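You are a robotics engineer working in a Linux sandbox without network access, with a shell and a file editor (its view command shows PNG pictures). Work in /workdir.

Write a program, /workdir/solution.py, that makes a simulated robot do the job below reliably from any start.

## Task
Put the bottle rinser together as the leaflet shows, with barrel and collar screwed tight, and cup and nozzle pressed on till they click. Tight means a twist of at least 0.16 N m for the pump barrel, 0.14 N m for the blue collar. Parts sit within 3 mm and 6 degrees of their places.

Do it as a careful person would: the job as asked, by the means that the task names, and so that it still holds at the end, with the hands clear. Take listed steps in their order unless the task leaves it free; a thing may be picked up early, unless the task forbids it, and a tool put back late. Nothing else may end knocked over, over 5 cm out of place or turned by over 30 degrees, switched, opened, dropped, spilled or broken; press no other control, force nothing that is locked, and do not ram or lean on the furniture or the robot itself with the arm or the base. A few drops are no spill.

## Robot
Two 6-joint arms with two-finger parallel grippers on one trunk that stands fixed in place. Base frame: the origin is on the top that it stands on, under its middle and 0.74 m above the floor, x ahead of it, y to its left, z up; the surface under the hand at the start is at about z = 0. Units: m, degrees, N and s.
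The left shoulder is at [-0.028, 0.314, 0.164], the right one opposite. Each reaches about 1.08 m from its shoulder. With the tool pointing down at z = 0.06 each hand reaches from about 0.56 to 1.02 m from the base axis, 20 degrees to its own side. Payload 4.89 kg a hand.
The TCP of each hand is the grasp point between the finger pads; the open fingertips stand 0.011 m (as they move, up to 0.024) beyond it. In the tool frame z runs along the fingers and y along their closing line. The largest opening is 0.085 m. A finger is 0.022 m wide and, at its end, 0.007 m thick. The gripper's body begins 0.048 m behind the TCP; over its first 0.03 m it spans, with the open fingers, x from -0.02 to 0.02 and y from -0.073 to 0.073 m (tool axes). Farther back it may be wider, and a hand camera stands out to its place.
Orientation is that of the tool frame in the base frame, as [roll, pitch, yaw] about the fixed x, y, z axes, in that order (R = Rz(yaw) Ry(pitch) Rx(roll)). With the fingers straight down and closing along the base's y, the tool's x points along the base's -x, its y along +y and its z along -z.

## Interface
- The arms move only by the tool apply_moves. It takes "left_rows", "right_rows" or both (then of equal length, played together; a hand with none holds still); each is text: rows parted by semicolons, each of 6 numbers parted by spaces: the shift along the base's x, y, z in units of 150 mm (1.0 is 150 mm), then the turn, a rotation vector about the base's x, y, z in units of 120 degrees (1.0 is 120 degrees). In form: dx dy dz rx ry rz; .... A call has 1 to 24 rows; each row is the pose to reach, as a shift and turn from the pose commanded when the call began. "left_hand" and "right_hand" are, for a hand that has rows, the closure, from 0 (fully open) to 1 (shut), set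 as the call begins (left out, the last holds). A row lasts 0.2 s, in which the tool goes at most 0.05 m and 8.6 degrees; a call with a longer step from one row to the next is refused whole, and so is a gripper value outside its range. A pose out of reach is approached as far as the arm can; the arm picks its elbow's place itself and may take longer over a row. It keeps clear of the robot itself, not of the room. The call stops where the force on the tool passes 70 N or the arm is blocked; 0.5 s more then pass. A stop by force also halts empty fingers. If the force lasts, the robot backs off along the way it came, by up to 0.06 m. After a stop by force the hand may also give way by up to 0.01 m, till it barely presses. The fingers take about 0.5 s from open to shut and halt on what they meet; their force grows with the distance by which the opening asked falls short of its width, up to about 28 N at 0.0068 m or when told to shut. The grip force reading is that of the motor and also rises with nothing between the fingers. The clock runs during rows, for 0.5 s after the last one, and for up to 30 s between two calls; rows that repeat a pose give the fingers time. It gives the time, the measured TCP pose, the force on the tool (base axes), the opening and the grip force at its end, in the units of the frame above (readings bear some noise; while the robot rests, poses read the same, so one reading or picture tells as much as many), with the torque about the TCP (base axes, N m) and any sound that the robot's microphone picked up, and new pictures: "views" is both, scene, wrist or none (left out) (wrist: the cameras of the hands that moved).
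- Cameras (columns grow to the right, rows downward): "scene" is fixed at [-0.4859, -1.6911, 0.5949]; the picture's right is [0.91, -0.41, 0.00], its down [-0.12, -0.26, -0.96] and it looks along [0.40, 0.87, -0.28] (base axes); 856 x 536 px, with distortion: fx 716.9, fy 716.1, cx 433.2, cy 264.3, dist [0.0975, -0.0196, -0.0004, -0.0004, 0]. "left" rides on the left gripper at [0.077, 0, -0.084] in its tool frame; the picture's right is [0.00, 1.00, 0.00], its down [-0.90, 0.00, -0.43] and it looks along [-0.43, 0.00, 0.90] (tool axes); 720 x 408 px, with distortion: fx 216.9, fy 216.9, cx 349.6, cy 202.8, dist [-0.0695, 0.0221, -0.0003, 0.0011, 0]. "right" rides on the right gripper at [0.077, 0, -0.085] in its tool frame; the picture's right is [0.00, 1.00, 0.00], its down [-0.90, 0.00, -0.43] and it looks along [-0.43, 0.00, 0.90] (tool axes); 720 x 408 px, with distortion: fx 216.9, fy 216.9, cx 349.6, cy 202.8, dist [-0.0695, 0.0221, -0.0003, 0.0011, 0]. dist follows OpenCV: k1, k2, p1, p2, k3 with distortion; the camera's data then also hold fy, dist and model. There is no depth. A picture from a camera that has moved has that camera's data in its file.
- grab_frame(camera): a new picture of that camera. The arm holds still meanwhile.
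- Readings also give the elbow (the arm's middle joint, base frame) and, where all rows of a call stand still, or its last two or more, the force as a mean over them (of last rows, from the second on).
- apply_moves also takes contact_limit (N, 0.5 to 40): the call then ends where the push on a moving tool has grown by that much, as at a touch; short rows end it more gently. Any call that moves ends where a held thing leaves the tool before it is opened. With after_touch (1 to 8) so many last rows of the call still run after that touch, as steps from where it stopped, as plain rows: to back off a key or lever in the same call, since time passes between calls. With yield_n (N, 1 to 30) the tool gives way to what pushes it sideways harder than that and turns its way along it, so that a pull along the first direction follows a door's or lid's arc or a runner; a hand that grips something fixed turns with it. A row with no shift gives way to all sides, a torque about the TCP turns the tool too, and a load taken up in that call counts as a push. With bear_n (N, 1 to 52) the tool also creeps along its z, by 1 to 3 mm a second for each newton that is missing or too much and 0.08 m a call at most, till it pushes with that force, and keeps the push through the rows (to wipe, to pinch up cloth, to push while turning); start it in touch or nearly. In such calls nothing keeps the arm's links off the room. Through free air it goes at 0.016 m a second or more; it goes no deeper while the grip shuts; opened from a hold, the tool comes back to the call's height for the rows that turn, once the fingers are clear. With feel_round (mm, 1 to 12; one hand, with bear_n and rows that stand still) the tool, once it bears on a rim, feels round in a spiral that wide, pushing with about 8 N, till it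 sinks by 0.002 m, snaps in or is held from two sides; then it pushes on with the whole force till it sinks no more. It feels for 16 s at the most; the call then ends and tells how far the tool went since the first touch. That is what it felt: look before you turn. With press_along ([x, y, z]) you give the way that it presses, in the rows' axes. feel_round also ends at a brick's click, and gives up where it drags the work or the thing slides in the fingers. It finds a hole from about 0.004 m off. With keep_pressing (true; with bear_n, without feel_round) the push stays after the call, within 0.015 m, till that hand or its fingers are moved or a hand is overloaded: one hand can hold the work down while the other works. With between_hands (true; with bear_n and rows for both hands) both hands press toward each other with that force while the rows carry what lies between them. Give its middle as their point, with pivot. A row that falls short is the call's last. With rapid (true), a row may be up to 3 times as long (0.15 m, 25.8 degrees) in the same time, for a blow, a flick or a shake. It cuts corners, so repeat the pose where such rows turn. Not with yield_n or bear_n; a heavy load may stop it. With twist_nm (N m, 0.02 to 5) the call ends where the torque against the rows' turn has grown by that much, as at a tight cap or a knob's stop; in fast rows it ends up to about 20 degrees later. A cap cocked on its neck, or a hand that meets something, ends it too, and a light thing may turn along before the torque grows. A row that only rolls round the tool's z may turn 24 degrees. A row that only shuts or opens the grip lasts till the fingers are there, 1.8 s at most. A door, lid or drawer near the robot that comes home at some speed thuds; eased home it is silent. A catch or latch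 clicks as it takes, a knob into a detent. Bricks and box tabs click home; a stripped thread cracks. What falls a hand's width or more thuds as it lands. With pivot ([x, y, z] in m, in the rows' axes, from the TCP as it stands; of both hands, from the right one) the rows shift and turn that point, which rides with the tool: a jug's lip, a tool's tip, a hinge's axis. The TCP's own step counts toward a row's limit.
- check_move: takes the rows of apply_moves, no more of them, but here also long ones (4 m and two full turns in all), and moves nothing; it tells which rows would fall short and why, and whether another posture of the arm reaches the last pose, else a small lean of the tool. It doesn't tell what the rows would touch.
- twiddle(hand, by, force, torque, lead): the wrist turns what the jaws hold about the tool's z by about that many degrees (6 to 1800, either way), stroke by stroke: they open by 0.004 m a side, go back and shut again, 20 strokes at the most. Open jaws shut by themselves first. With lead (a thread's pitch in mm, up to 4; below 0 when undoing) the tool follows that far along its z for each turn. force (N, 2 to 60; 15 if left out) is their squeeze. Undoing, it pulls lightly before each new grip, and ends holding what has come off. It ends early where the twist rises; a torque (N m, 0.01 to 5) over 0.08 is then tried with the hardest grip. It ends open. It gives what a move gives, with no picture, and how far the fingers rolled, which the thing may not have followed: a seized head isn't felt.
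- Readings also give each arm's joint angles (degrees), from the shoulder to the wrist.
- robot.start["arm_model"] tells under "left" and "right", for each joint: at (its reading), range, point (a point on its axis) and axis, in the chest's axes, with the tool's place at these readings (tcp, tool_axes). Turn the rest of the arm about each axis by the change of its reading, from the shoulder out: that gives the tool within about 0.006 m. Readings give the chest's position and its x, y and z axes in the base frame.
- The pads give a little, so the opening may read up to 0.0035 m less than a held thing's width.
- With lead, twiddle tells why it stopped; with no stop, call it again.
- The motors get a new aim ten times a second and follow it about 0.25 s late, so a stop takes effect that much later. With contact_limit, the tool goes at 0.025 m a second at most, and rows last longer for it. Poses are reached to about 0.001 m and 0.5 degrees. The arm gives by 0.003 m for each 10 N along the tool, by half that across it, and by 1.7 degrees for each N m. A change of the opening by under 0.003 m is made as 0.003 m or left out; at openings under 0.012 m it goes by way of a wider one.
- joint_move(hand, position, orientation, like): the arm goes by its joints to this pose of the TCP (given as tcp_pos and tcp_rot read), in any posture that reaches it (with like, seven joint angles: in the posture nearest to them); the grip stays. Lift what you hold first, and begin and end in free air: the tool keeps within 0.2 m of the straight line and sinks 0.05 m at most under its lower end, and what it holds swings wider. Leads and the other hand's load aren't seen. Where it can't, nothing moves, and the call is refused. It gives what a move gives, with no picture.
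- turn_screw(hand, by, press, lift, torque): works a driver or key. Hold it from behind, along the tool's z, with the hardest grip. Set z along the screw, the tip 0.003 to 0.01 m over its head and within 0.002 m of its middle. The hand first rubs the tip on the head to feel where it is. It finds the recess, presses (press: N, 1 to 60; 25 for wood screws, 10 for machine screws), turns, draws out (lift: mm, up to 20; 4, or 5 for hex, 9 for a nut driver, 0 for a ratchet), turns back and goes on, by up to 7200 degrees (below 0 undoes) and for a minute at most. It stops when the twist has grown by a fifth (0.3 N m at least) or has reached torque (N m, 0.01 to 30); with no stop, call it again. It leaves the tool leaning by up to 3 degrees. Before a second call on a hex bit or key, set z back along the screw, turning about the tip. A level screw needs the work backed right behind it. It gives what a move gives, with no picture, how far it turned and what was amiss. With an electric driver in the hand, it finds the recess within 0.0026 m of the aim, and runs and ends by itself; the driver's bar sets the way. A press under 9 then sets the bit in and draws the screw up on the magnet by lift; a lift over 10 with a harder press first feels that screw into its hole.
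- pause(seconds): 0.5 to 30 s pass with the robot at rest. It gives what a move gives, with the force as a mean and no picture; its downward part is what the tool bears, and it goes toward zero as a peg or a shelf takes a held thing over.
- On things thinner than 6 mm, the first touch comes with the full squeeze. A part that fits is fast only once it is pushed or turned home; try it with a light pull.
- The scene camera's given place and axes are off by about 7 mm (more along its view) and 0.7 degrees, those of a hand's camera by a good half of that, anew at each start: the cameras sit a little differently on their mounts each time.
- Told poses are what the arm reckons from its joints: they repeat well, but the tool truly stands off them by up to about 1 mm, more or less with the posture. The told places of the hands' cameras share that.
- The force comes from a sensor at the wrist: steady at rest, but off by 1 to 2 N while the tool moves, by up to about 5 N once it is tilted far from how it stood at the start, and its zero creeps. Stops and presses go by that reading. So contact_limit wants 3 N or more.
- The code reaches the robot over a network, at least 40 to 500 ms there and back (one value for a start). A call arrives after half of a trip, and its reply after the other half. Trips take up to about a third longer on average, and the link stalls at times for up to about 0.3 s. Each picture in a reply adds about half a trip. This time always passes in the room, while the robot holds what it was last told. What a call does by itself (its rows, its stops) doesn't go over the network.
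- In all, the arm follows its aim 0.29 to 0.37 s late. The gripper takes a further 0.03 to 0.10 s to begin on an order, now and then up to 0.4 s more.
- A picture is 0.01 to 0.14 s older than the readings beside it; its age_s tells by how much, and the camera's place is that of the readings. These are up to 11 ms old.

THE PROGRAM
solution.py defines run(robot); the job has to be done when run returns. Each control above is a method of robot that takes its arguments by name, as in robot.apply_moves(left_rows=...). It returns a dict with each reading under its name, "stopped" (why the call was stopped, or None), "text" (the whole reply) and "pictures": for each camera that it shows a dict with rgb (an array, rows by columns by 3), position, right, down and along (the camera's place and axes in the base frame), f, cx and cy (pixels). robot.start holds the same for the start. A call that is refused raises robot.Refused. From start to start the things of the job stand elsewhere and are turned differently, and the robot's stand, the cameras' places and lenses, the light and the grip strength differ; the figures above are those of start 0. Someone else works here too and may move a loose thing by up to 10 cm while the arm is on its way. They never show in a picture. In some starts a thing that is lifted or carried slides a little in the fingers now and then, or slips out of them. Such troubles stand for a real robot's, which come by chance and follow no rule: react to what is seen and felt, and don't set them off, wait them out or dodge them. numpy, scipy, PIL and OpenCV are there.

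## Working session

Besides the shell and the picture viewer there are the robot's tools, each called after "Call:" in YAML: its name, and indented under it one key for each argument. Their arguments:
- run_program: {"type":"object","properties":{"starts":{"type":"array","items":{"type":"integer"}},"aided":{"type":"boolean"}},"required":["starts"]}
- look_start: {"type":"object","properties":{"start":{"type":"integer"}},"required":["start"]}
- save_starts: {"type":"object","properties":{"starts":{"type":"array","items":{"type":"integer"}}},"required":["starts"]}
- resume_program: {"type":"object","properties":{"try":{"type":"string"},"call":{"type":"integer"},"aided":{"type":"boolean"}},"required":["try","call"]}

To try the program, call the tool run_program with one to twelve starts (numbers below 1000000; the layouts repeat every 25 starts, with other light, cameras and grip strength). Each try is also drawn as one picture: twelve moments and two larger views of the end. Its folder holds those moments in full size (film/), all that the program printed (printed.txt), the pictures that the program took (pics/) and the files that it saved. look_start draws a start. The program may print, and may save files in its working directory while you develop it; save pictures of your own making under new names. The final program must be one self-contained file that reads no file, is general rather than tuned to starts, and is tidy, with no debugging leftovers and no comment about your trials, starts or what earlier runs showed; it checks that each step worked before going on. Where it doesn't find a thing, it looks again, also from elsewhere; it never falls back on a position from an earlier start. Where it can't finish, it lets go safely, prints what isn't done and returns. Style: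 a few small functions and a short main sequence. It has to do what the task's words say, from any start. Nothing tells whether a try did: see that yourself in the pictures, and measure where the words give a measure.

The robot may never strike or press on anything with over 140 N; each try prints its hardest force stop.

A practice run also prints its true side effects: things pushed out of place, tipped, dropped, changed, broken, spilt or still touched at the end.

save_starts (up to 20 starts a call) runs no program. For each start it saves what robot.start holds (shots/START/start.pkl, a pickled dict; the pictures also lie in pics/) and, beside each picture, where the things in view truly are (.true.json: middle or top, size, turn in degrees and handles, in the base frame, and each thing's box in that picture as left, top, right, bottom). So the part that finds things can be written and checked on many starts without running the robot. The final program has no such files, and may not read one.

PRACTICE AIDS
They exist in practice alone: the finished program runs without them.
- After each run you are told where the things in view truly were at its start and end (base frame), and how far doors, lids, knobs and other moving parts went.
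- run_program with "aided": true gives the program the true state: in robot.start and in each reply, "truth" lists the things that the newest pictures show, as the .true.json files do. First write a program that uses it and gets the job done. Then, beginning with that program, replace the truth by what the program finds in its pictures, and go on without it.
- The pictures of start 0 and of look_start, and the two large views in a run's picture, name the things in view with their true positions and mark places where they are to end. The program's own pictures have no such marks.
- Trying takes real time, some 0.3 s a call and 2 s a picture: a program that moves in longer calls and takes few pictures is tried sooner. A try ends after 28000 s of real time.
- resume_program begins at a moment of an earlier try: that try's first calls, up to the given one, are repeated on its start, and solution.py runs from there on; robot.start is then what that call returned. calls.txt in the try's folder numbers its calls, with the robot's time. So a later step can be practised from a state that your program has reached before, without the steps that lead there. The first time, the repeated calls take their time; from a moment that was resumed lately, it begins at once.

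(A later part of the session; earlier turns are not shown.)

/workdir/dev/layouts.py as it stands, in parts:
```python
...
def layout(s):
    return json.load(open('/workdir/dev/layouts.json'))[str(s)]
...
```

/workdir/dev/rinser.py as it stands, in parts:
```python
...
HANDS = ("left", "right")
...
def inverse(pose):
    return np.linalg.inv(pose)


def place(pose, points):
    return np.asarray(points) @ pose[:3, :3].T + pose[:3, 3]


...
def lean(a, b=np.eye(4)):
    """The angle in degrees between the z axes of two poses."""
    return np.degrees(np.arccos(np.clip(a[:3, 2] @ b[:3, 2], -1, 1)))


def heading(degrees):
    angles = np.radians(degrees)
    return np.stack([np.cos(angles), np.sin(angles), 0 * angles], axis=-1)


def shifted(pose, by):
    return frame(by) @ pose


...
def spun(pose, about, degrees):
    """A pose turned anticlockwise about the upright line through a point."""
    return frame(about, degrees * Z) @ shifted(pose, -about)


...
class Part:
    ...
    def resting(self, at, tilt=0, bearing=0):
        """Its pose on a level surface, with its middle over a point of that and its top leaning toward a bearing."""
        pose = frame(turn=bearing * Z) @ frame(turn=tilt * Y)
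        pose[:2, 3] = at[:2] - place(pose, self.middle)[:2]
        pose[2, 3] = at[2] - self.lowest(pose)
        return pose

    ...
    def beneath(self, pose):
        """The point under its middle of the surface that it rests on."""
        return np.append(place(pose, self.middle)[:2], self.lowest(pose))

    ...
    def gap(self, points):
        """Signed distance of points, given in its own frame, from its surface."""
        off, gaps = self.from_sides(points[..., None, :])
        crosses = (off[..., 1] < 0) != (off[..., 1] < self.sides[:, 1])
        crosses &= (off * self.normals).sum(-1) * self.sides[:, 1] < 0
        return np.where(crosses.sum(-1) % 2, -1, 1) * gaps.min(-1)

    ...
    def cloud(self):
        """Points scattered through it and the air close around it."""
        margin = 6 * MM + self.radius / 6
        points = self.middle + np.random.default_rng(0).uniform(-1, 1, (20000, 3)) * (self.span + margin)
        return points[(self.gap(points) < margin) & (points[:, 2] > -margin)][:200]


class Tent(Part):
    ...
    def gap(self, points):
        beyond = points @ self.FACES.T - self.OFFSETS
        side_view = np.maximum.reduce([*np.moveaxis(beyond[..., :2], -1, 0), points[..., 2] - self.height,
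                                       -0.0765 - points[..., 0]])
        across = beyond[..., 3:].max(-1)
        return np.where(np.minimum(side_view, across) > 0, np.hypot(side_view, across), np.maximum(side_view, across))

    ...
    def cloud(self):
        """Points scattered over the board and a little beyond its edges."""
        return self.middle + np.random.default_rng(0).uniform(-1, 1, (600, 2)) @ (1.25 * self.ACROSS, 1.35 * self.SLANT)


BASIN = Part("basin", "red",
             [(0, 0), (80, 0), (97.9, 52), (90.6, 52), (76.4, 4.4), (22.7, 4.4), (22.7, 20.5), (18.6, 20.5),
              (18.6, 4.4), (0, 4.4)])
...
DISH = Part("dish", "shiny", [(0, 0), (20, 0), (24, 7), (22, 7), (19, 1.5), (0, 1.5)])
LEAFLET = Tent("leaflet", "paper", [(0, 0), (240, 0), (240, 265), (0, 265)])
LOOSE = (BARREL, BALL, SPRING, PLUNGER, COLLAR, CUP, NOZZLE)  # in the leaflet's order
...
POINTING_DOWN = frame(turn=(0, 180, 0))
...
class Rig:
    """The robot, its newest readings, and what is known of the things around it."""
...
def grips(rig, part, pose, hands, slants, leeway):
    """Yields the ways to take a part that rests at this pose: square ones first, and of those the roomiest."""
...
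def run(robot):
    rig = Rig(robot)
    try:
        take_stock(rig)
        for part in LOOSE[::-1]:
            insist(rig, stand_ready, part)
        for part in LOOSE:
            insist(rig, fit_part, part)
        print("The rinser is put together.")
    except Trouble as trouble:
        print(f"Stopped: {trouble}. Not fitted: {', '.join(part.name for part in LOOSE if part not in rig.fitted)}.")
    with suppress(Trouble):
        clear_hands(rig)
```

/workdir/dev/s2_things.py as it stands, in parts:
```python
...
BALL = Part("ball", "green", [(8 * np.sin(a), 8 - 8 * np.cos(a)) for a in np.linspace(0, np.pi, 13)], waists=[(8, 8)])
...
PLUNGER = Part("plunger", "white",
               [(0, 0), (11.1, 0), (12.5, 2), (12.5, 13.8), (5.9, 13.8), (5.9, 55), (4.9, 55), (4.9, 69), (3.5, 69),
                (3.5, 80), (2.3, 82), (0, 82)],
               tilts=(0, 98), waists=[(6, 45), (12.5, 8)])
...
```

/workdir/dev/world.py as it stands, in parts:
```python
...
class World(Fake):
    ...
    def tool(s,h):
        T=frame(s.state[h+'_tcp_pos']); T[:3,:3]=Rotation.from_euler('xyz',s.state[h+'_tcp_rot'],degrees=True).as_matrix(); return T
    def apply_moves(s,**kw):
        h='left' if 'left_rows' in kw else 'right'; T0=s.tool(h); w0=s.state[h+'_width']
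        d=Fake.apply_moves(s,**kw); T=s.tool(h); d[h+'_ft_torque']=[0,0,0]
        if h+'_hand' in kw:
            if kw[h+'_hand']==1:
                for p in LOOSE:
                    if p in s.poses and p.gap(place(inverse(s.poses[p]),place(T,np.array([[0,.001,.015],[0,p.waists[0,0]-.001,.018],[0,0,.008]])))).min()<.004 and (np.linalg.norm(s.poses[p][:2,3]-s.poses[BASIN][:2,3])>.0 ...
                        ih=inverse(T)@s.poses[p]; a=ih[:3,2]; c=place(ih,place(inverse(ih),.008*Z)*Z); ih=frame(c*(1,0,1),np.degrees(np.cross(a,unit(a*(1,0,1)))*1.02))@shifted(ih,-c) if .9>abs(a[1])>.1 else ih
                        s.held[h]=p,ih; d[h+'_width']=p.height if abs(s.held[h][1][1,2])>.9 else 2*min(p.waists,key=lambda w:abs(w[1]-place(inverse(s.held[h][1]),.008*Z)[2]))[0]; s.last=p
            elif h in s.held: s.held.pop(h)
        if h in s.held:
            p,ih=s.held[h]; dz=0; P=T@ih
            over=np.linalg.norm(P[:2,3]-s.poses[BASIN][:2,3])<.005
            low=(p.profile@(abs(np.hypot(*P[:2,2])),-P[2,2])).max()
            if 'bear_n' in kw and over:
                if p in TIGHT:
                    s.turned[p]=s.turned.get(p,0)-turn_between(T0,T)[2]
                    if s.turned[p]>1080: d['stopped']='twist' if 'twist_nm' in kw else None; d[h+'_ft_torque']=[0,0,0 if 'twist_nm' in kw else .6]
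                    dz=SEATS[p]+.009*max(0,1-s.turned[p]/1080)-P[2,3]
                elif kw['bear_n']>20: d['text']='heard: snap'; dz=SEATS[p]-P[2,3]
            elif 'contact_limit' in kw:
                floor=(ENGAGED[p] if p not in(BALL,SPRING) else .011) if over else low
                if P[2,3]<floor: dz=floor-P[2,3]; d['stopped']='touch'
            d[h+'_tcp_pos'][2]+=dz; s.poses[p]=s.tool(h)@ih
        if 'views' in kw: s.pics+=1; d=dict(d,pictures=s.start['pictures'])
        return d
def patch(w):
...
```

```bash
cd /workdir/dev; cat layouts.py; cat fake.py; python - <<'EOF'
import layouts,numpy as np
for s in range(25):
    L=layouts.layout(s)
    d=np.array(L['little dish']['centre'][:2]) if 'little dish' in L else None
    print(s,'dish',d,' '.join('%s %.2f,%.2f'%(k.split()[-1][:4],*(np.array(v['centre'][:2])-(d if d is not None else 0))) for k,v in sorted(L.items()) if k!='little dish'))
EOF
```

```text
import json,cv2,numpy as np
def layout(s):
    return json.load(open('/workdir/dev/layouts.json'))[str(s)]
if __name__=='__main__':
    tiles=[]
    for s in range(25):
        d=layout(s); im=np.full((290,390,3),255,np.uint8)
        P=lambda x,y:(int(195-y*280),int(230-x*280))
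        for y in(.42,-.42): cv2.circle(im,P(.06,y),int(.076*280),(90,90,90),-1)
        cv2.circle(im,P(0,0),int(.05*280),(0,0,0),-1)
        col={'rinser basin':(0,0,220),'valve ball':(0,160,0),'pump spring':(120,120,120),'pump plunger':(200,0,200),'pump barrel':(200,200,0),'blue collar':(255,0,0),'neck cup':(0,0,150),'spray nozzle':(0,190,255),'little dish':(200,200,200)}
        print(s,[n for n in col if n not in d],[n for n in d if n not in col])
        for n,t in d.items():
            c=t['centre']
            if n=='leaflet':
                b=cv2.boxPoints(((c[0],c[1]),(t['size'][0],t['size'][1]),t['yaw']))
                cv2.polylines(im,[np.array([P(*p) for p in b])],True,(0,0,0))
            elif n in col:
                if t['tilt']>45:
                    a=np.radians(t['yaw']+(85 if n=='pump barrel' else 0));h=t['size'][2]/2
                    cv2.line(im,P(c[0]-h*np.cos(a),c[1]-h*np.sin(a)),P(c[0]+h*np.cos(a),c[1]+h*np.sin(a)),col[n],int(t['size'][0]*280))
                else: cv2.circle(im,P(*c[:2]),max(2,int(t['size'][0]*140)),col[n],-1)
        cv2.putText(im,str(s),(5,20),0,.7,(0,0,0),2); cv2.rectangle(im,(0,0),(389,289),(0,0,0))
        tiles.append(im)
    cv2.imwrite('/tmp/lay.png',np.vstack([np.hstack(tiles[i*5:i*5+5]) for i in range(5)]))
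"""Development only: a kinematic stand-in for the robot."""
import pickle, numpy as np, rinser as M, layouts
from scipy.spatial.transform import Rotation as Rot
class Fake:
    class Refused(Exception): pass
    def __init__(s,start):
        s.start=pickle.load(open(f'/workdir/shots/{start%25}/start.pkl','rb')); s.state={k:v for k,v in s.start.items() if k not in('pictures',)}
        s.things={k:v for k,v in layouts.layout(start%25).items()}; s.rows=0; s.calls=0
    def apply_moves(s,**kw):
        s.calls+=1; d=dict(s.state,stopped=None,text='')
        for h in M.HANDS:
            if h+'_rows' not in kw: continue
            rows=np.array([[float(v) for v in r.split()] for r in kw[h+'_rows'].split(';')]); assert len(rows)<=24
            p0=np.array(d[h+'_tcp_pos']); R0=Rot.from_euler('xyz',d[h+'_tcp_rot'],degrees=True); p,R=p0,R0; q=np.delete(d[h+'_joint angles'],2)
            for r in rows:
                p1=p0+r[:3]*.15; R1=Rot.from_rotvec(r[3:]*120,degrees=True)*R0; w=(R.inv()*R1).as_rotvec(degrees=True)
                roll=np.linalg.norm(w[:2])<.5 and np.linalg.norm(p1-p)<.002
                if np.linalg.norm(p1-p)>.05 or np.linalg.norm(w)>(24 if roll else 8.6): raise s.Refused(f'step {np.linalg.norm(p1-p)} {np.linalg.norm(w)}')
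                p,R=p1,R1; T=M.frame(p); T[:3,:3]=R.as_matrix(); q1=M.joints_for(h,T)[0]
                if np.isnan(q1).any(): print('fake: row out of reach'); q1=q
                if np.abs(q1-q).max()>26: print('fake: joint jump',np.round(q1-q))
                q=q1
            d[h+'_tcp_pos']=p.tolist(); d[h+'_tcp_rot']=R.as_euler('xyz',degrees=True).tolist(); d[h+'_joint angles']=np.insert(q,2,0).tolist()
            if h+'_hand' in kw: d[h+'_width']=.085*(1-kw[h+'_hand'])
        d['t']=round(d['t']+.2*len(rows)+.7,1); s.state=d; return d
    def grab_frame(s,camera): return dict(stopped=None,text='',pictures={},truth=list(s.things.values()))
0 dish [0.11 0.12] coll 0.15,-0.67 leaf 0.32,-0.41 cup 0.11,-0.47 barr 0.06,0.12 plun -0.01,-0.10 spri 0.17,-0.34 basi -0.06,-0.30 nozz -0.16,-0.58 ball 0.04,-0.11
1 dish [0.31 0.12] coll -0.01,-0.47 leaf 0.33,-0.46 cup 0.10,-0.35 barr 0.29,-0.04 plun -0.09,-0.05 spri 0.21,0.11 basi 0.08,-0.19 nozz 0.03,-0.59 ball -0.12,-0.20
2 dish [0.21 0.32] coll 0.14,-0.48 leaf 0.33,-0.51 cup 0.06,-0.50 barr -0.07,-0.17 plun 0.03,-0.18 spri 0.21,-0.00 basi -0.01,-0.34 nozz 0.16,-0.29 ball 0.04,-0.11
3 dish [0.21 0.12] coll 0.03,-0.59 leaf 0.34,-0.46 cup 0.14,-0.54 barr 0.07,-0.06 plun 0.23,-0.19 spri -0.00,0.16 basi 0.03,-0.29 nozz 0.04,-0.50 ball -0.07,-0.11
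4 dish [0.31 0.12] coll -0.03,-0.58 leaf 0.33,-0.49 cup 0.07,-0.42 barr 0.25,0.02 plun -0.03,-0.07 spri 0.28,-0.15 basi -0.09,-0.26 nozz 0.16,-0.48 ball 0.08,-0.14
5 dish [0.31 0.32] coll 0.14,-0.37 leaf 0.34,-0.42 cup 0.00,-0.46 barr 0.09,0.07 plun 0.23,-0.10 spri 0.10,0.00 basi -0.07,-0.27 nozz 0.16,-0.26 ball 0.16,-0.09
6 dish [0.31 0.22] coll -0.18,-0.39 leaf 0.28,-0.58 cup 0.07,-0.42 barr -0.17,-0.07 plun 0.03,0.09 spri -0.12,0.03 basi 0.26,-0.19 nozz -0.04,-0.60 ball 0.12,-0.19
7 dish [0.31 0.42] coll 0.14,-0.48 leaf 0.34,-0.50 cup 0.09,-0.67 barr 0.13,0.01 plun -0.09,0.08 spri 0.19,-0.14 basi 0.02,-0.28 nozz -0.13,-0.54 ball 0.07,-0.13
8 dish [0.31 0.12] coll 0.07,-0.49 cart 0.00,0.80 hopp -0.06,-1.19 leaf 0.28,-0.57 cup 0.00,-0.66 barr -0.04,-0.42 plun -0.06,-0.20 spri -0.03,-0.07 basi 0.08,-0.23 nozz 0.08,-0.41 ball 0.06,-0.09
9 dish [0.31 0.12] coll 0.04,-0.64 leaf 0.35,-0.35 cup 0.05,-0.52 barr 0.15,-0.10 plun 0.00,-0.11 spri 0.03,-0.16 basi -0.09,-0.32 nozz 0.05,-0.29 ball 0.20,-0.16
10 dish [0.26 0.37] coll -0.10,-0.41 leaf 0.34,-0.46 cup 0.04,-0.57 barr 0.12,-0.03 plun 0.05,0.11 spri 0.29,-0.04 basi 0.01,-0.24 nozz -0.03,-0.46 ball 0.22,-0.10
11 dish [0.31 0.12] coll 0.09,-0.43 leaf 0.32,-0.55 cup 0.07,-0.63 barr 0.21,-0.08 plun -0.07,-0.02 spri -0.04,-0.13 basi 0.02,-0.28 nozz -0.16,-0.46 ball -0.17,-0.25
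12 dish [0.31 0.12] coll 0.03,-0.61 leaf 0.30,-0.58 cup 0.02,-0.47 barr 0.16,-0.12 plun -0.11,0.08 spri -0.09,-0.00 basi -0.08,-0.25 nozz 0.11,-0.39 ball 0.14,-0.06
13 dish [0.31 0.32] coll 0.06,-0.41 leaf 0.29,-0.39 cup 0.00,-0.62 barr 0.23,0.02 plun 0.19,-0.10 spri 0.25,-0.05 basi -0.01,-0.23 nozz -0.03,-0.52 ball 0.13,0.06
14 dish [0.31 0.22] coll 0.03,-0.41 leaf 0.32,-0.55 cup -0.09,-0.52 barr 0.25,0.00 plun 0.28,-0.12 spri 0.10,0.15 basi -0.10,-0.17 nozz 0.11,-0.38 ball 0.05,-0.22
15 dish [0.31 0.12] coll 0.04,-0.45 leaf 0.34,-0.43 cup 0.17,-0.54 barr 0.20,-0.09 plun 0.04,-0.09 spri -0.07,-0.19 basi 0.06,-0.29 nozz -0.05,-0.50 ball 0.10,-0.07
16 dish [0.31 0.12] coll 0.01,-0.44 leaf 0.31,-0.46 cup 0.11,-0.37 barr 0.24,0.13 plun 0.24,-0.05 spri -0.15,-0.14 basi 0.08,-0.19 nozz -0.07,-0.56 ball -0.03,-0.05
17 dish None coll 0.13,-0.15 leaf 0.42,-0.27 cup 0.23,-0.28 barr 0.25,0.20 plun 0.11,0.16 spri 0.23,-0.14 basi 0.20,0.01 nozz 0.09,-0.28 ball -0.05,0.08
18 dish [0.31 0.12] coll 0.00,-0.56 leaf 0.34,-0.53 cup -0.12,-0.51 barr 0.23,-0.27 plun 0.09,-0.10 spri 0.29,-0.01 basi -0.00,-0.28 nozz 0.11,-0.44 ball -0.06,-0.11
19 dish [0.16 0.17] coll 0.17,-0.32 leaf 0.35,-0.43 cup 0.13,-0.41 barr 0.15,-0.17 plun 0.04,-0.10 spri 0.07,0.07 basi -0.07,-0.33 nozz 0.04,-0.54 ball 0.11,-0.01
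20 dish [0.31 0.22] coll 0.05,-0.53 leaf 0.29,-0.49 cup -0.06,-0.50 barr -0.11,-0.05 plun 0.31,0.05 spri 0.08,-0.01 basi -0.05,-0.27 nozz 0.10,-0.44 ball 0.07,0.05
21 dish None coll 0.34,-0.44 leaf 0.59,-0.34 cup 0.23,-0.40 barr 0.41,-0.09 plun 0.14,0.05 spri 0.32,0.03 basi 0.17,-0.15 nozz 0.33,-0.07 ball 0.49,-0.03
22 dish None coll 0.19,-0.25 leaf 0.61,-0.29 cup 0.44,-0.30 barr 0.24,0.09 plun 0.19,0.20 spri 0.09,-0.03 basi 0.35,-0.09 nozz 0.18,-0.01 ball 0.38,0.05
23 dish [0.16 0.27] coll 0.05,-0.56 leaf 0.35,-0.47 cup -0.07,-0.42 barr -0.16,0.01 plun 0.20,0.05 spri -0.06,-0.17 basi 0.08,-0.26 nozz -0.18,-0.53 ball -0.01,-0.06
24 dish [0.26 0.17] coll 0.12,-0.52 leaf 0.33,-0.53 cup -0.03,-0.55 barr -0.09,0.02 plun 0.04,-0.07 spri 0.07,0.17 basi -0.00,-0.29 nozz 0.13,-0.71 ball 0.00,-0.08
```

```bash
cd /workdir/dev; export OMP_NUM_THREADS=1; cat > synth.py <<'EOF'
"""Development only: dry runs on made-up layouts of the same kind as the real ones."""
import sys,io,contextlib,traceback,time,numpy as np, world as W, rinser as M
from rinser import *
def gaps(poses,p,P):
    pts=place(P,p.cloud[np.abs(p.gap(p.cloud))<.002]) if p is not BASIN else P[:3,3]+.098*heading(np.arange(0,360,10))+.05*Z
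    def g(q,Q):
        if q is BASIN: return (np.linalg.norm((pts-Q[:3,3])[:,:2],axis=1)-.098).min()
        if q is LEAFLET: return q.gap(place(inverse(Q),pts*(1,1,0))).min()
        if p is BASIN: return 1
        return M.cdist(pts[:,:2],place(Q,q.cloud[np.abs(q.gap(q.cloud))<.002])[:,:2]).min()
    return dict(things=min([g(q,Q) for q,Q in poses.items() if q is not p and q not in(LEAFLET,BASIN)]+[1]),basin=g(BASIN,poses[BASIN]) if p is not BASIN else 1,leaf=g(LEAFLET,poses[LEAFLET]),
        pole=np.linalg.norm(pts[:,:2],axis=1).min(),base=min(np.linalg.norm(pts[:,:2]-(.06,y),axis=1).min() for y in(.42,-.42)))
REAL=[W.World(s).poses for s in range(25)]
def stats():
    for kind in((BASIN,),LOOSE):
        rows=[gaps(L,p,L[p]) for L in REAL for p in kind if p in L]
        print({k:np.sort([r[k] for r in rows])[:4].round(3).tolist() for k in rows[0]})
def make(seed):
    rng=np.random.default_rng(seed); w=W.World(int(rng.integers(25))); old=w.poses
    lf=old[LEAFLET]; poses={LEAFLET:shifted(spun(lf,lf[:3,3],rng.normal()*2),(*rng.uniform(-.01,.01,1),rng.uniform(-.04,.04),0))}
    if DISH in old: poses[DISH]=old[DISH]
    ref=lambda L:L[DISH][:3,3] if DISH in L else L[LEAFLET][:3,3]*(1,1,0)-(.33,-.48,0)
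    for p in(BASIN,*LOOSE):
        group=(BASIN,) if p is BASIN else LOOSE[:4] if p in LOOSE[:4] else LOOSE[4:]
        while True:
            L=REAL[rng.integers(25)]; q=group[rng.integers(len(group))]
            if q not in L: continue
            at=q.beneath(L[q])*(1,1,0)-ref(L)+ref(old)+(*rng.normal(size=2)*.03,0)
            P=p.resting(at,p.tilts[0],rng.uniform(0,360)); g=gaps(poses,p,P)
            if g['things']>.02 and g['basin']>.015 and g['leaf']>.01 and g['pole']>.065 and g['base']>.095 and -.07<at[0]<.62 and -.6<at[1]<.55: break
        poses[p]=P
    w.poses=poses; return w
if __name__=='__main__':
    if sys.argv[1]=='stats': stats(); sys.exit()
    for seed in range(*map(int,sys.argv[1:4])):
        w=make(seed); first={k:place(v,k.middle)[:2].round(2).tolist() for k,v in w.poses.items()}; W.patch(w); t=time.time(); buf=io.StringIO()
        with contextlib.redirect_stdout(buf):
            try: M.run(w)
            except Exception: traceback.print_exc(file=buf)
        out=buf.getvalue(); open(f'/tmp/syn{seed}.txt','w').write(out)
        bad=sorted({l[:90] for l in out.split('\n') if any(k in l for k in('Trying','Stopped','Error','fake'))})
        print(seed,'ok' if 'put together' in out else 'FAIL',w.state['t'],round(time.time()-t),*bad,*([{k.name:v for k,v in first.items() if k is BASIN or k is LEAFLET or k.name in ' '.join(b.split('Not fitted')[0] for b in bad)}] if bad else []),flush=True)
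EOF
python synth.py stats
```

```text
{'things': [1, 1, 1, 1], 'basin': [1, 1, 1, 1], 'leaf': [0.046, 0.054, 0.075, 0.079], 'pole': [0.091, 0.092, 0.1, 0.107], 'base': [0.14, 0.16, 0.174, 0.192]}
{'things': [0.022, 0.022, 0.027, 0.03], 'basin': [0.024, 0.029, 0.032, 0.037], 'leaf': [0.019, 0.034, 0.042, 0.051], 'pole': [0.079, 0.085, 0.085, 0.132], 'base': [0.104, 0.107, 0.112, 0.118]}
```

```bash
cd /workdir/dev; export OMP_NUM_THREADS=1; sed -i "s/g\['pole'\]>.065 and g\['base'\]>.095/g['pole']>.075 and g['base']>(.13 if p is BASIN else .1) and (p is not BASIN or g['leaf']>.035)/; s/g\['basin'\]>.015 and g\['leaf'\]>.01/g['basin']>.02 and g['leaf']>.015/" synth.py; (timeout 560 python synth.py 0 200 2 > /tmp/a.txt 2>&1 & timeout 560 python synth.py 1 200 2 > /tmp/b.txt 2>&1; wait); cat /tmp/a.txt /tmp/b.txt | wc -l; cat /tmp/a.txt /tmp/b.txt | awk 'NF>4 || $4>40' | cut -c1-400
```

```text
169
22 FAIL 338.6 19 Stopped: the cup could not be fitted. Not fitted: barrel, ball, spring, plunger, collar, c Trying again: the fingers did not close on the cup. {'leaflet': [0.48, -0.25], 'basin': [0.11, -0.2], 'cup': [0.17, -0.34]}
48 ok 928.1 24 Trying again: the fingers did not close on the cup. {'leaflet': [0.53, -0.32], 'basin': [0.26, -0.13], 'cup': [0.18, -0.56]}
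54 FAIL 162.5 16 Stopped: the ball could not be fitted. Not fitted: barrel, ball, spring, plunger, collar,  Trying again: no hand can get at the ball. {'leaflet': [0.62, -0.07], 'basin': [0.22, 0.19], 'ball': [0.18, 0.43]}
82 FAIL 221.8 24 Stopped: the ball could not be fitted. Not fitted: barrel, ball, spring, plunger, collar,  Trying again: no hand can get at the ball. {'leaflet': [0.4, -0.24], 'basin': [0.17, 0.03], 'ball': [-0.04, 0.35]}
108 FAIL 414.1 8 Stopped: the cup could not be fitted. Not fitted: barrel, ball, spring, plunger, collar, c Trying again: the fingers did not close on the cup. {'leaflet': [0.4, -0.3], 'basin': [0.16, -0.09], 'cup': [0.19, -0.55]}
134 FAIL 177.8 22 Stopped: the plunger could not be fitted. Not fitted: barrel, ball, spring, plunger, colla Trying again: no hand can get at the plunger. {'leaflet': [0.49, -0.24], 'basin': [0.14, -0.15], 'plunger': [0.16, 0.36]}
136 ok 825.4 8 Trying again: the fingers did not close on the cup. {'leaflet': [0.56, -0.37], 'basin': [0.32, -0.12], 'cup': [0.15, -0.33]}
23 FAIL 379.0 5 Stopped: the cup could not be fitted. Not fitted: barrel, ball, spring, plunger, collar, c Trying again: the fingers did not close on the cup. {'leaflet': [0.4, -0.32], 'basin': [0.14, -0.19], 'cup': [0.26, -0.5]}
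27 FAIL 397.4 5 Stopped: the cup could not be fitted. Not fitted: barrel, ball, spring, plunger, collar, c Trying again: the fingers did not close on the cup. {'leaflet': [0.4, -0.3], 'basin': [0.19, -0.2], 'cup': [0.22, -0.5]}
37 FAIL 373.7 5 Stopped: the cup could not be fitted. Not fitted: barrel, ball, spring, plunger, collar, c Trying again: the fingers did not close on the cup. {'leaflet': [0.52, -0.32], 'basin': [0.16, -0.11], 'cup': [0.17, -0.55]}
153 FAIL 203.7 22 Stopped: the plunger could not be fitted. Not fitted: barrel, ball, spring, plunger, colla Trying again: no hand can get at the plunger. {'leaflet': [0.4, -0.25], 'basin': [0.15, -0.09], 'plunger': [0.13, 0.33]}
157 FAIL 340.3 4 Stopped: the cup could not be fitted. Not fitted: barrel, ball, spring, plunger, collar, c Trying again: the fingers did not close on the cup. {'leaflet': [0.41, -0.31], 'basin': [0.22, -0.04], 'cup': [0.2, -0.53]}
177 FAIL 371.4 6 Stopped: the cup could not be fitted. Not fitted: barrel, ball, spring, plunger, collar, c Trying again: the fingers did not close on the cup. {'leaflet': [0.4, -0.27], 'basin': [0.19, -0.05], 'cup': [0.1, -0.29]}
183 FAIL 373.6 7 Stopped: the cup could not be fitted. Not fitted: barrel, ball, spring, plunger, collar, c Trying again: the fingers did not close on the cup. {'leaflet': [0.57, -0.39], 'basin': [0.33, -0.15], 'cup': [0.25, -0.48]}
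```

```bash
cd /workdir/dev; for s in 22 108 23 183 48; do echo == $s; grep -E "^move cup|Trying" /tmp/syn$s.txt | head -4; done; for s in 54 82 134 153; do echo == $s; grep -E "^move|Trying|search" /tmp/syn$s.txt | tail -9 | uniq | cut -c1-120; done; grep -c . /tmp/a.txt /tmp/b.txt
```

```text
== 22
move cup right ['left', 'right'] slant 33 0.074 0.012 (array([0.26 , 0.085, 0.   ]), 0)
Trying again: the fingers did not close on the cup.
move cup right ['left', 'right'] slant 33 0.074 0.012 (array([0.26 , 0.085, 0.   ]), 0)
Trying again: the fingers did not close on the cup.
== 108
move cup right ['left', 'right'] slant 45 0.074 0 (array([0.4 , 0.12, 0.  ]), 0)
Trying again: the fingers did not close on the cup.
move cup right ['left', 'right'] slant 33 0.074 0 (array([0.4 , 0.12, 0.  ]), 0)
Trying again: the fingers did not close on the cup.
== 23
move cup right ['left', 'right'] slant 20 0.074 0 (array([ 0.295, -0.02 ,  0.   ]), 0)
Trying again: the fingers did not close on the cup.
move cup right ['left', 'right'] slant 20 0.074 0 (array([ 0.295, -0.02 ,  0.   ]), 0)
Trying again: the fingers did not close on the cup.
== 183
move cup right ['left', 'right'] slant 45 0.074 0 (array([0.54, 0.12, 0.  ]), 0)
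Trying again: the fingers did not close on the cup.
move cup right ['left', 'right'] slant 33 0.074 0 (array([0.54, 0.12, 0.  ]), 0)
Trying again: the fingers did not close on the cup.
== 48
move cup right ['left', 'right'] slant 45 0.074 0 (array([0.54 , 0.015, 0.   ]), 0)
Trying again: the fingers did not close on the cup.
move cup right ['left', 'right'] slant 33 0.074 0 (array([0.54 , 0.015, 0.   ]), 0)
Trying again: the fingers did not close on the cup.
== 54
move plunger right ['left', 'right'] slant 0 0.036 0 None
move spring right ['left', 'right'] slant 0 0.048 0 None
Trying again: no hand can get at the ball.
== 82
move spring left ['left', 'right'] slant 20 0.048 0 (array([0.365, 0.365, 0.   ]), 0)
move spring left ['left', 'right'] slant 0 0.048 0 None
Trying again: no hand can get at the ball.
== 134
move cup left ['left', 'right'] slant 0 0.074 0 None
move collar left ['left', 'right'] slant 0 0.069 0 None
Trying again: no hand can get at the plunger.
== 153
move cup left ['left', 'right'] slant 0 0.074 0 None
move collar left ['left', 'right'] slant 0 0.069 0 None
Trying again: no hand can get at the plunger.
/tmp/a.txt:77
/tmp/b.txt:92
```

```bash
cd /workdir/dev; export OMP_NUM_THREADS=1; sed -i 's/\[0,0,.008\]\])))).min()<.004/[0,0,.008]])))).min()<(.007 if p is CUP else .004)/' world.py; cat > /tmp/zone.py <<'EOF'
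import sys; sys.path.insert(0,'/workdir/dev')
from synth import *
rows=[]
for s,L in enumerate(REAL):
    for p in LOOSE:
        if p in L:
            m=place(L[p],p.middle); d=min((np.linalg.norm(m[:2]-(.06,y)),y) for y in(.42,-.42))
            rows.append((round(d[0],3),s,p.name,m[:2].round(2).tolist()))
print(*sorted(rows)[:14],sep='\n')
w=W.World(1); rig=Rig(w); rig.things={BASIN:BASIN.resting(np.array([.35,-.1,0])),LEAFLET:w.poses[LEAFLET]}
for p in (BALL,PLUNGER):
    print(p.name)
    for x in np.arange(.26,-.12,-.03):
        line=''
        for y in np.arange(.57,.2,-.03):
            if np.hypot(x-.06,y-.42)<.11: line+=' O'; continue
            P=p.resting(np.array([x,y,0])); rig.things[p]=P
            g=next(M.grips(rig,p,P,HANDS,(0,),0),None) or next(M.grips(rig,p,P,HANDS,(10,20,33,45,55),0),None)
            line+=' #' if g is None else ' '+('.' if lean(g.tool(P),POINTING_DOWN)<1 else 's')
        print('%5.2f'%x,line,flush=True)
    rig.things.pop(p)
EOF
timeout 500 python /tmp/zone.py & (for s in 22 108 23 183 48 27 37 157 177 136; do timeout 100 python synth.py $s $((s+1)) 1; done > /tmp/c.txt); wait; cut -c1-300 /tmp/c.txt
```

```text
(np.float64(0.121), 0, 'nozzle', [-0.05, -0.46])
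(np.float64(0.125), 11, 'nozzle', [0.15, -0.34])
(np.float64(0.13), 18, 'cup', [0.19, -0.39])
(np.float64(0.144), 17, 'nozzle', [0.09, -0.28])
(np.float64(0.151), 19, 'nozzle', [0.2, -0.36])
(np.float64(0.156), 23, 'barrel', [0.0, 0.28])
(np.float64(0.17), 21, 'cup', [0.23, -0.4])
(np.float64(0.174), 24, 'cup', [0.23, -0.38])
(np.float64(0.176), 0, 'cup', [0.22, -0.35])
(np.float64(0.178), 7, 'plunger', [0.22, 0.5])
(np.float64(0.178), 16, 'nozzle', [0.24, -0.44])
(np.float64(0.183), 23, 'nozzle', [-0.02, -0.26])
(np.float64(0.187), 3, 'collar', [0.24, -0.47])
(np.float64(0.189), 3, 'nozzle', [0.24, -0.38])
ball
 0.26  s s s s . . . . . . . . .
 0.23  s s s s . . . . . . . . .
 0.20  s s s s s s s s . . . . .
 0.17  s s s # # # # s s . . . .
 0.14  s s # O O O O O # s . . .
 0.11  s # O O O O O O O s . . .
 0.08  # # O O O O O O O # s . .
 0.05  # # O O O O O O O # . . .
 0.02  # # O O O O O O O # . . .
-0.01  # # # O O O O O # s . . .
-0.04  s # # # O O O # s . . . .
-0.07  s # s s s s s s . . . . .
-0.10  s s s s s s s s . . . . .
plunger
 0.26  . . s s . . . . . . . . .
 0.23  . s s s . . . . . . . . .
 0.20  s s s s s s s s . . . . .
 0.17  s s s # # # # s s . . . .
 0.14  s s # O O O O O # s . . .
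 0.11  s # O O O O O O O s . . .
 0.08  s # O O O O O O O # s . .
 0.05  # # O O O O O O O # . . .
 0.02  # # O O O O O O O # . . .
-0.01  # # # O O O O O # s . . .
-0.04  s # # # O O O # s . . . .
-0.07  s # s s s s s s . . . . .
-0.10  s s s s s s s . . . . . .
22 ok 740.5 10
108 ok 870.1 18
23 FAIL 206.3 27 Stopped: the plunger could not be fitted. Not fitted: barrel, ball, spring, plunger, colla Trying again: no hand can get at the plunger. {'leaflet': [0.4, -0.32], 'basin': [0.14, -0.19], 'plunger': [0.09, -0.0]}
183 ok 718.0 8
48 ok 786.5 23
27 ok 847.7 13
37 ok 739.0 8
157 ok 828.1 9
177 FAIL 209.5 16 Stopped: the spring could not be fitted. Not fitted: barrel, ball, spring, plunger, collar Trying again: no hand can get at the spring. {'leaflet': [0.4, -0.27], 'basin': [0.19, -0.05], 'spring': [0.18, 0.41]}
136 ok 678.5 6
```

```bash
cd /workdir; cat runs/020_start1/solution.py | head -50; ls runs/020_start1; head -c 2500 runs/020_start1/log.txt 2>/dev/null || head -c 2500 runs/020_start1/printed.txt; ls runs | grep -E "^01[678]"
```

```text
import sys,time,re,pickle
sys.path.insert(0,'/workdir/dev')
from rinser import *
from rec import logged
def apart(jl,jr):
    cl,rl,ll=arm_balls('left',jl,hand_balls(OPEN)); c,r,l=arm_balls('right',jr,hand_balls(OPEN))
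    return (cdist(c[0],cl[0])-r[:,None]-rl).min()
def rows(rig,hand,J):
    now=rig.tool(hand)
    return "; ".join(" ".join(f"{v:.6f}" for v in np.r_[(p-now)[:3,3]/0.15,turn_between(now,p)/120]) for p in link_frames(hand,J)[:,-1])
def work(robot):
    rig=Rig(robot); rng=np.random.default_rng(1); out=[]
    for hand in HANDS: glide(rig, hand, shifted(rig.tool(hand), (LOOKOUT - rig.tool(hand)[2, 3]) * Z), 0.04)
    travel(rig,'right',PARKED[1]); travel(rig,'left',PARKED[4])
    l0,r0=rig.joints('left'),rig.joints('right')
    while len(out)<330:
        P=aimed(np.array([rng.uniform(-0.05,.5),rng.uniform(-.6,0.05),rng.choice([0.03,0.1,0.2,.3])]),rng.choice([0,0,20,33,45,55]),rng.uniform(0,360),rng.choice([0,180,90,270]))
        jl=joints_for('left',P)[0]
        if np.isnan(jl).any() or clearance(rig,'left',jl,hand_balls(OPEN))[0]<0.015 and rig.things=={} and False: continue
        a=PARKED[0].copy(); a[0]=rng.uniform(-165,45); b=a.copy(); b[0]+=rng.choice([-1,1])*120
        if len(out)%3==2:
            b=joints_for('right',aimed(np.array([rng.uniform(.1,.5),rng.uniform(-.4,0.1),rng.uniform(.05,.5)]),rng.choice([0,30]),rng.uniform(0,360),0))[0]
        if np.isnan(b).any() or abs(b[0])>165: continue
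        WL,WR=np.linspace(l0,jl,9)[1:],np.linspace(r0,a,9)[1:]
        if min(apart(x,y) for x,y in zip(WL,WR))<0.07: continue
        S=np.linspace(a,b,60); g=np.array([apart(jl,s) for s in S])
        if g.min()>0.0: continue
        k1=np.argmax(g<0.0); k0=np.flatnonzero(g[:k1]>0.069)[-1]
        S=np.linspace(S[k0],S[k1],14)
        JR=np.vstack([WR,(a+S[0])/2,S]); JL=np.vstack([WL,np.tile(jl,(15,1))])
        try: t=robot._r.check_move(right_rows=rows(rig,'right',JR),left_rows=rows(rig,'left',JL))['text']
        except Exception as e: print('refused',e); continue
        out.append((jl,JR,t))
    pickle.dump(out,open('probe.pkl','wb'))
def run(robot): logged(work,robot)
calls.txt
film
film.png
log.txt
pics
printed.txt
probe.pkl
solution.py
v001_r_.pkl
v002_l_.pkl
      [v001 #0]
      [v002 #0]
016_start50
017_start53
018_start1
```

```bash
cd /workdir && cmp solution.py dev/final_v1.py && echo same && wc -l solution.py && grep -n -i -E "open\(|pickle|truth|DEBUG|imwrite|\.save\(|start [0-9]|TODO" solution.py | head; ls; python -c "import ast;ast.parse(open('solution.py').read());print('ok')"
```

```text
same
1640 solution.py
dev
pics
runs
shots
solution.py
start0
ok
```

```bash
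cd /workdir && sed -n 1,140p solution.py
```

```text
"""Puts the bottle rinser together with two arms and their hand cameras."""
import re
from contextlib import suppress
from dataclasses import dataclass, replace
from functools import cached_property, partial
from itertools import islice, product

import cv2
import numpy as np
from scipy.ndimage import maximum_filter
from scipy.spatial.distance import cdist
from scipy.spatial.transform import Rotation

MM = 0.001
X, Y, Z = np.eye(3)
HANDS = ("left", "right")


class Trouble(Exception):
    """A step did not work."""


class NoWay(Trouble):
    """An arm cannot get to a place; it has not moved."""


# ---------------------------------------------------------------- poses (4 x 4 matrices)

def frame(at=(0, 0, 0), turn=(0, 0, 0)):
    """The pose at a place, turned by a rotation vector in degrees."""
    pose = np.eye(4)
    pose[:3, :3] = Rotation.from_rotvec(np.radians(turn)).as_matrix()
    pose[:3, 3] = at
    return pose


def frame_along(at, axis, side=None):
    """The pose whose z runs along `axis` and whose y is as near to `side` as can be."""
    z = unit(axis)
    if side is None:
        side = Y if abs(z[1]) < 0.9 else X
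    x = unit(np.cross(side, z))
    pose = frame(at)
    pose[:3, :3] = np.column_stack([x, np.cross(z, x), z])
    return pose


def inverse(pose):
    return np.linalg.inv(pose)


def place(pose, points):
    return np.asarray(points) @ pose[:3, :3].T + pose[:3, 3]


def unit(vectors):
    return vectors / (np.linalg.norm(vectors, axis=-1, keepdims=True) + 1e-12)


def turn_between(start, end):
    """The rotation vector, in degrees, that turns one pose into another."""
    return Rotation.from_matrix(end[:3, :3] @ start[:3, :3].T).as_rotvec(degrees=True)


def distance(a, b):
    return np.linalg.norm(a[:3, 3] - b[:3, 3])


def lean(a, b=np.eye(4)):
    """The angle in degrees between the z axes of two poses."""
    return np.degrees(np.arccos(np.clip(a[:3, 2] @ b[:3, 2], -1, 1)))


def heading(degrees):
    angles = np.radians(degrees)
    return np.stack([np.cos(angles), np.sin(angles), 0 * angles], axis=-1)


def shifted(pose, by):
    return frame(by) @ pose


def backed(pose, by):
    """A tool pose drawn back along its own axis."""
    return pose @ frame(-by * Z)


def spun(pose, about, degrees):
    """A pose turned anticlockwise about the upright line through a point."""
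    return frame(about, degrees * Z) @ shifted(pose, -about)


# ---------------------------------------------------------------- the things on the table

class Part:
    """A solid of revolution about its own z axis, which points up once it is assembled.

    `profile` runs anticlockwise through (radius, height) in mm; `tilts` are the leans at which it can rest;
    `waists` are the (radius, height) at which it can be gripped, the first being the one to fit it by.
    """

    def __init__(self, name, colour, profile, tilts=(0,), waists=((0, 0),)):
        self.name, self.colour, self.tilts = name, colour, tilts
        self.profile, self.waists = np.array(profile) * MM, np.array(waists) * MM
        self.radius, self.height = self.profile.max(axis=0)
        self.middle, self.span = self.height / 2 * Z, np.hypot(self.radius, self.height / 2)
        reach = min(self.radius, self.height / 2)
        self.balls = np.array([[0, 0, z, self.radius] for z in np.linspace(reach, self.height - reach, 5)])
        sides = np.roll(self.profile, -1, axis=0) - self.profile
        off_axis = 2 * self.profile[:, 0] + sides[:, 0] > 0
        self.corners, self.sides = self.profile[off_axis], sides[off_axis]
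        self.normals = unit(self.sides[:, ::-1] * (1, -1))

    def resting(self, at, tilt=0, bearing=0):
        """Its pose on a level surface, with its middle over a point of that and its top leaning toward a bearing."""
        pose = frame(turn=bearing * Z) @ frame(turn=tilt * Y)
        pose[:2, 3] = at[:2] - place(pose, self.middle)[:2]
        pose[2, 3] = at[2] - self.lowest(pose)
        return pose

    def lowest(self, pose):
        return pose[2, 3] - (self.profile @ (np.hypot(*pose[:2, 2]), -pose[2, 2])).max()

    def beneath(self, pose):
        """The point under its middle of the surface that it rests on."""
        return np.append(place(pose, self.middle)[:2], self.lowest(pose))

    def from_sides(self, points):
        """Where points (..., 1 or sides, 3) lie from each side's corner, and how far they are from that side."""
        off = np.stack([np.hypot(points[..., 0], points[..., 1]), points[..., 2]], -1) - self.corners
        share = np.clip((off * self.sides).sum(-1) / (self.sides ** 2).sum(-1), 0, 1)
        return off, np.linalg.norm(off - share[..., None] * self.sides, axis=-1)

    def gap(self, points):
        """Signed distance of points, given in its own frame, from its surface."""
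        off, gaps = self.from_sides(points[..., None, :])
        crosses = (off[..., 1] < 0) != (off[..., 1] < self.sides[:, 1])
        crosses &= (off * self.normals).sum(-1) * self.sides[:, 1] < 0
        return np.where(crosses.sum(-1) % 2, -1, 1) * gaps.min(-1)
```

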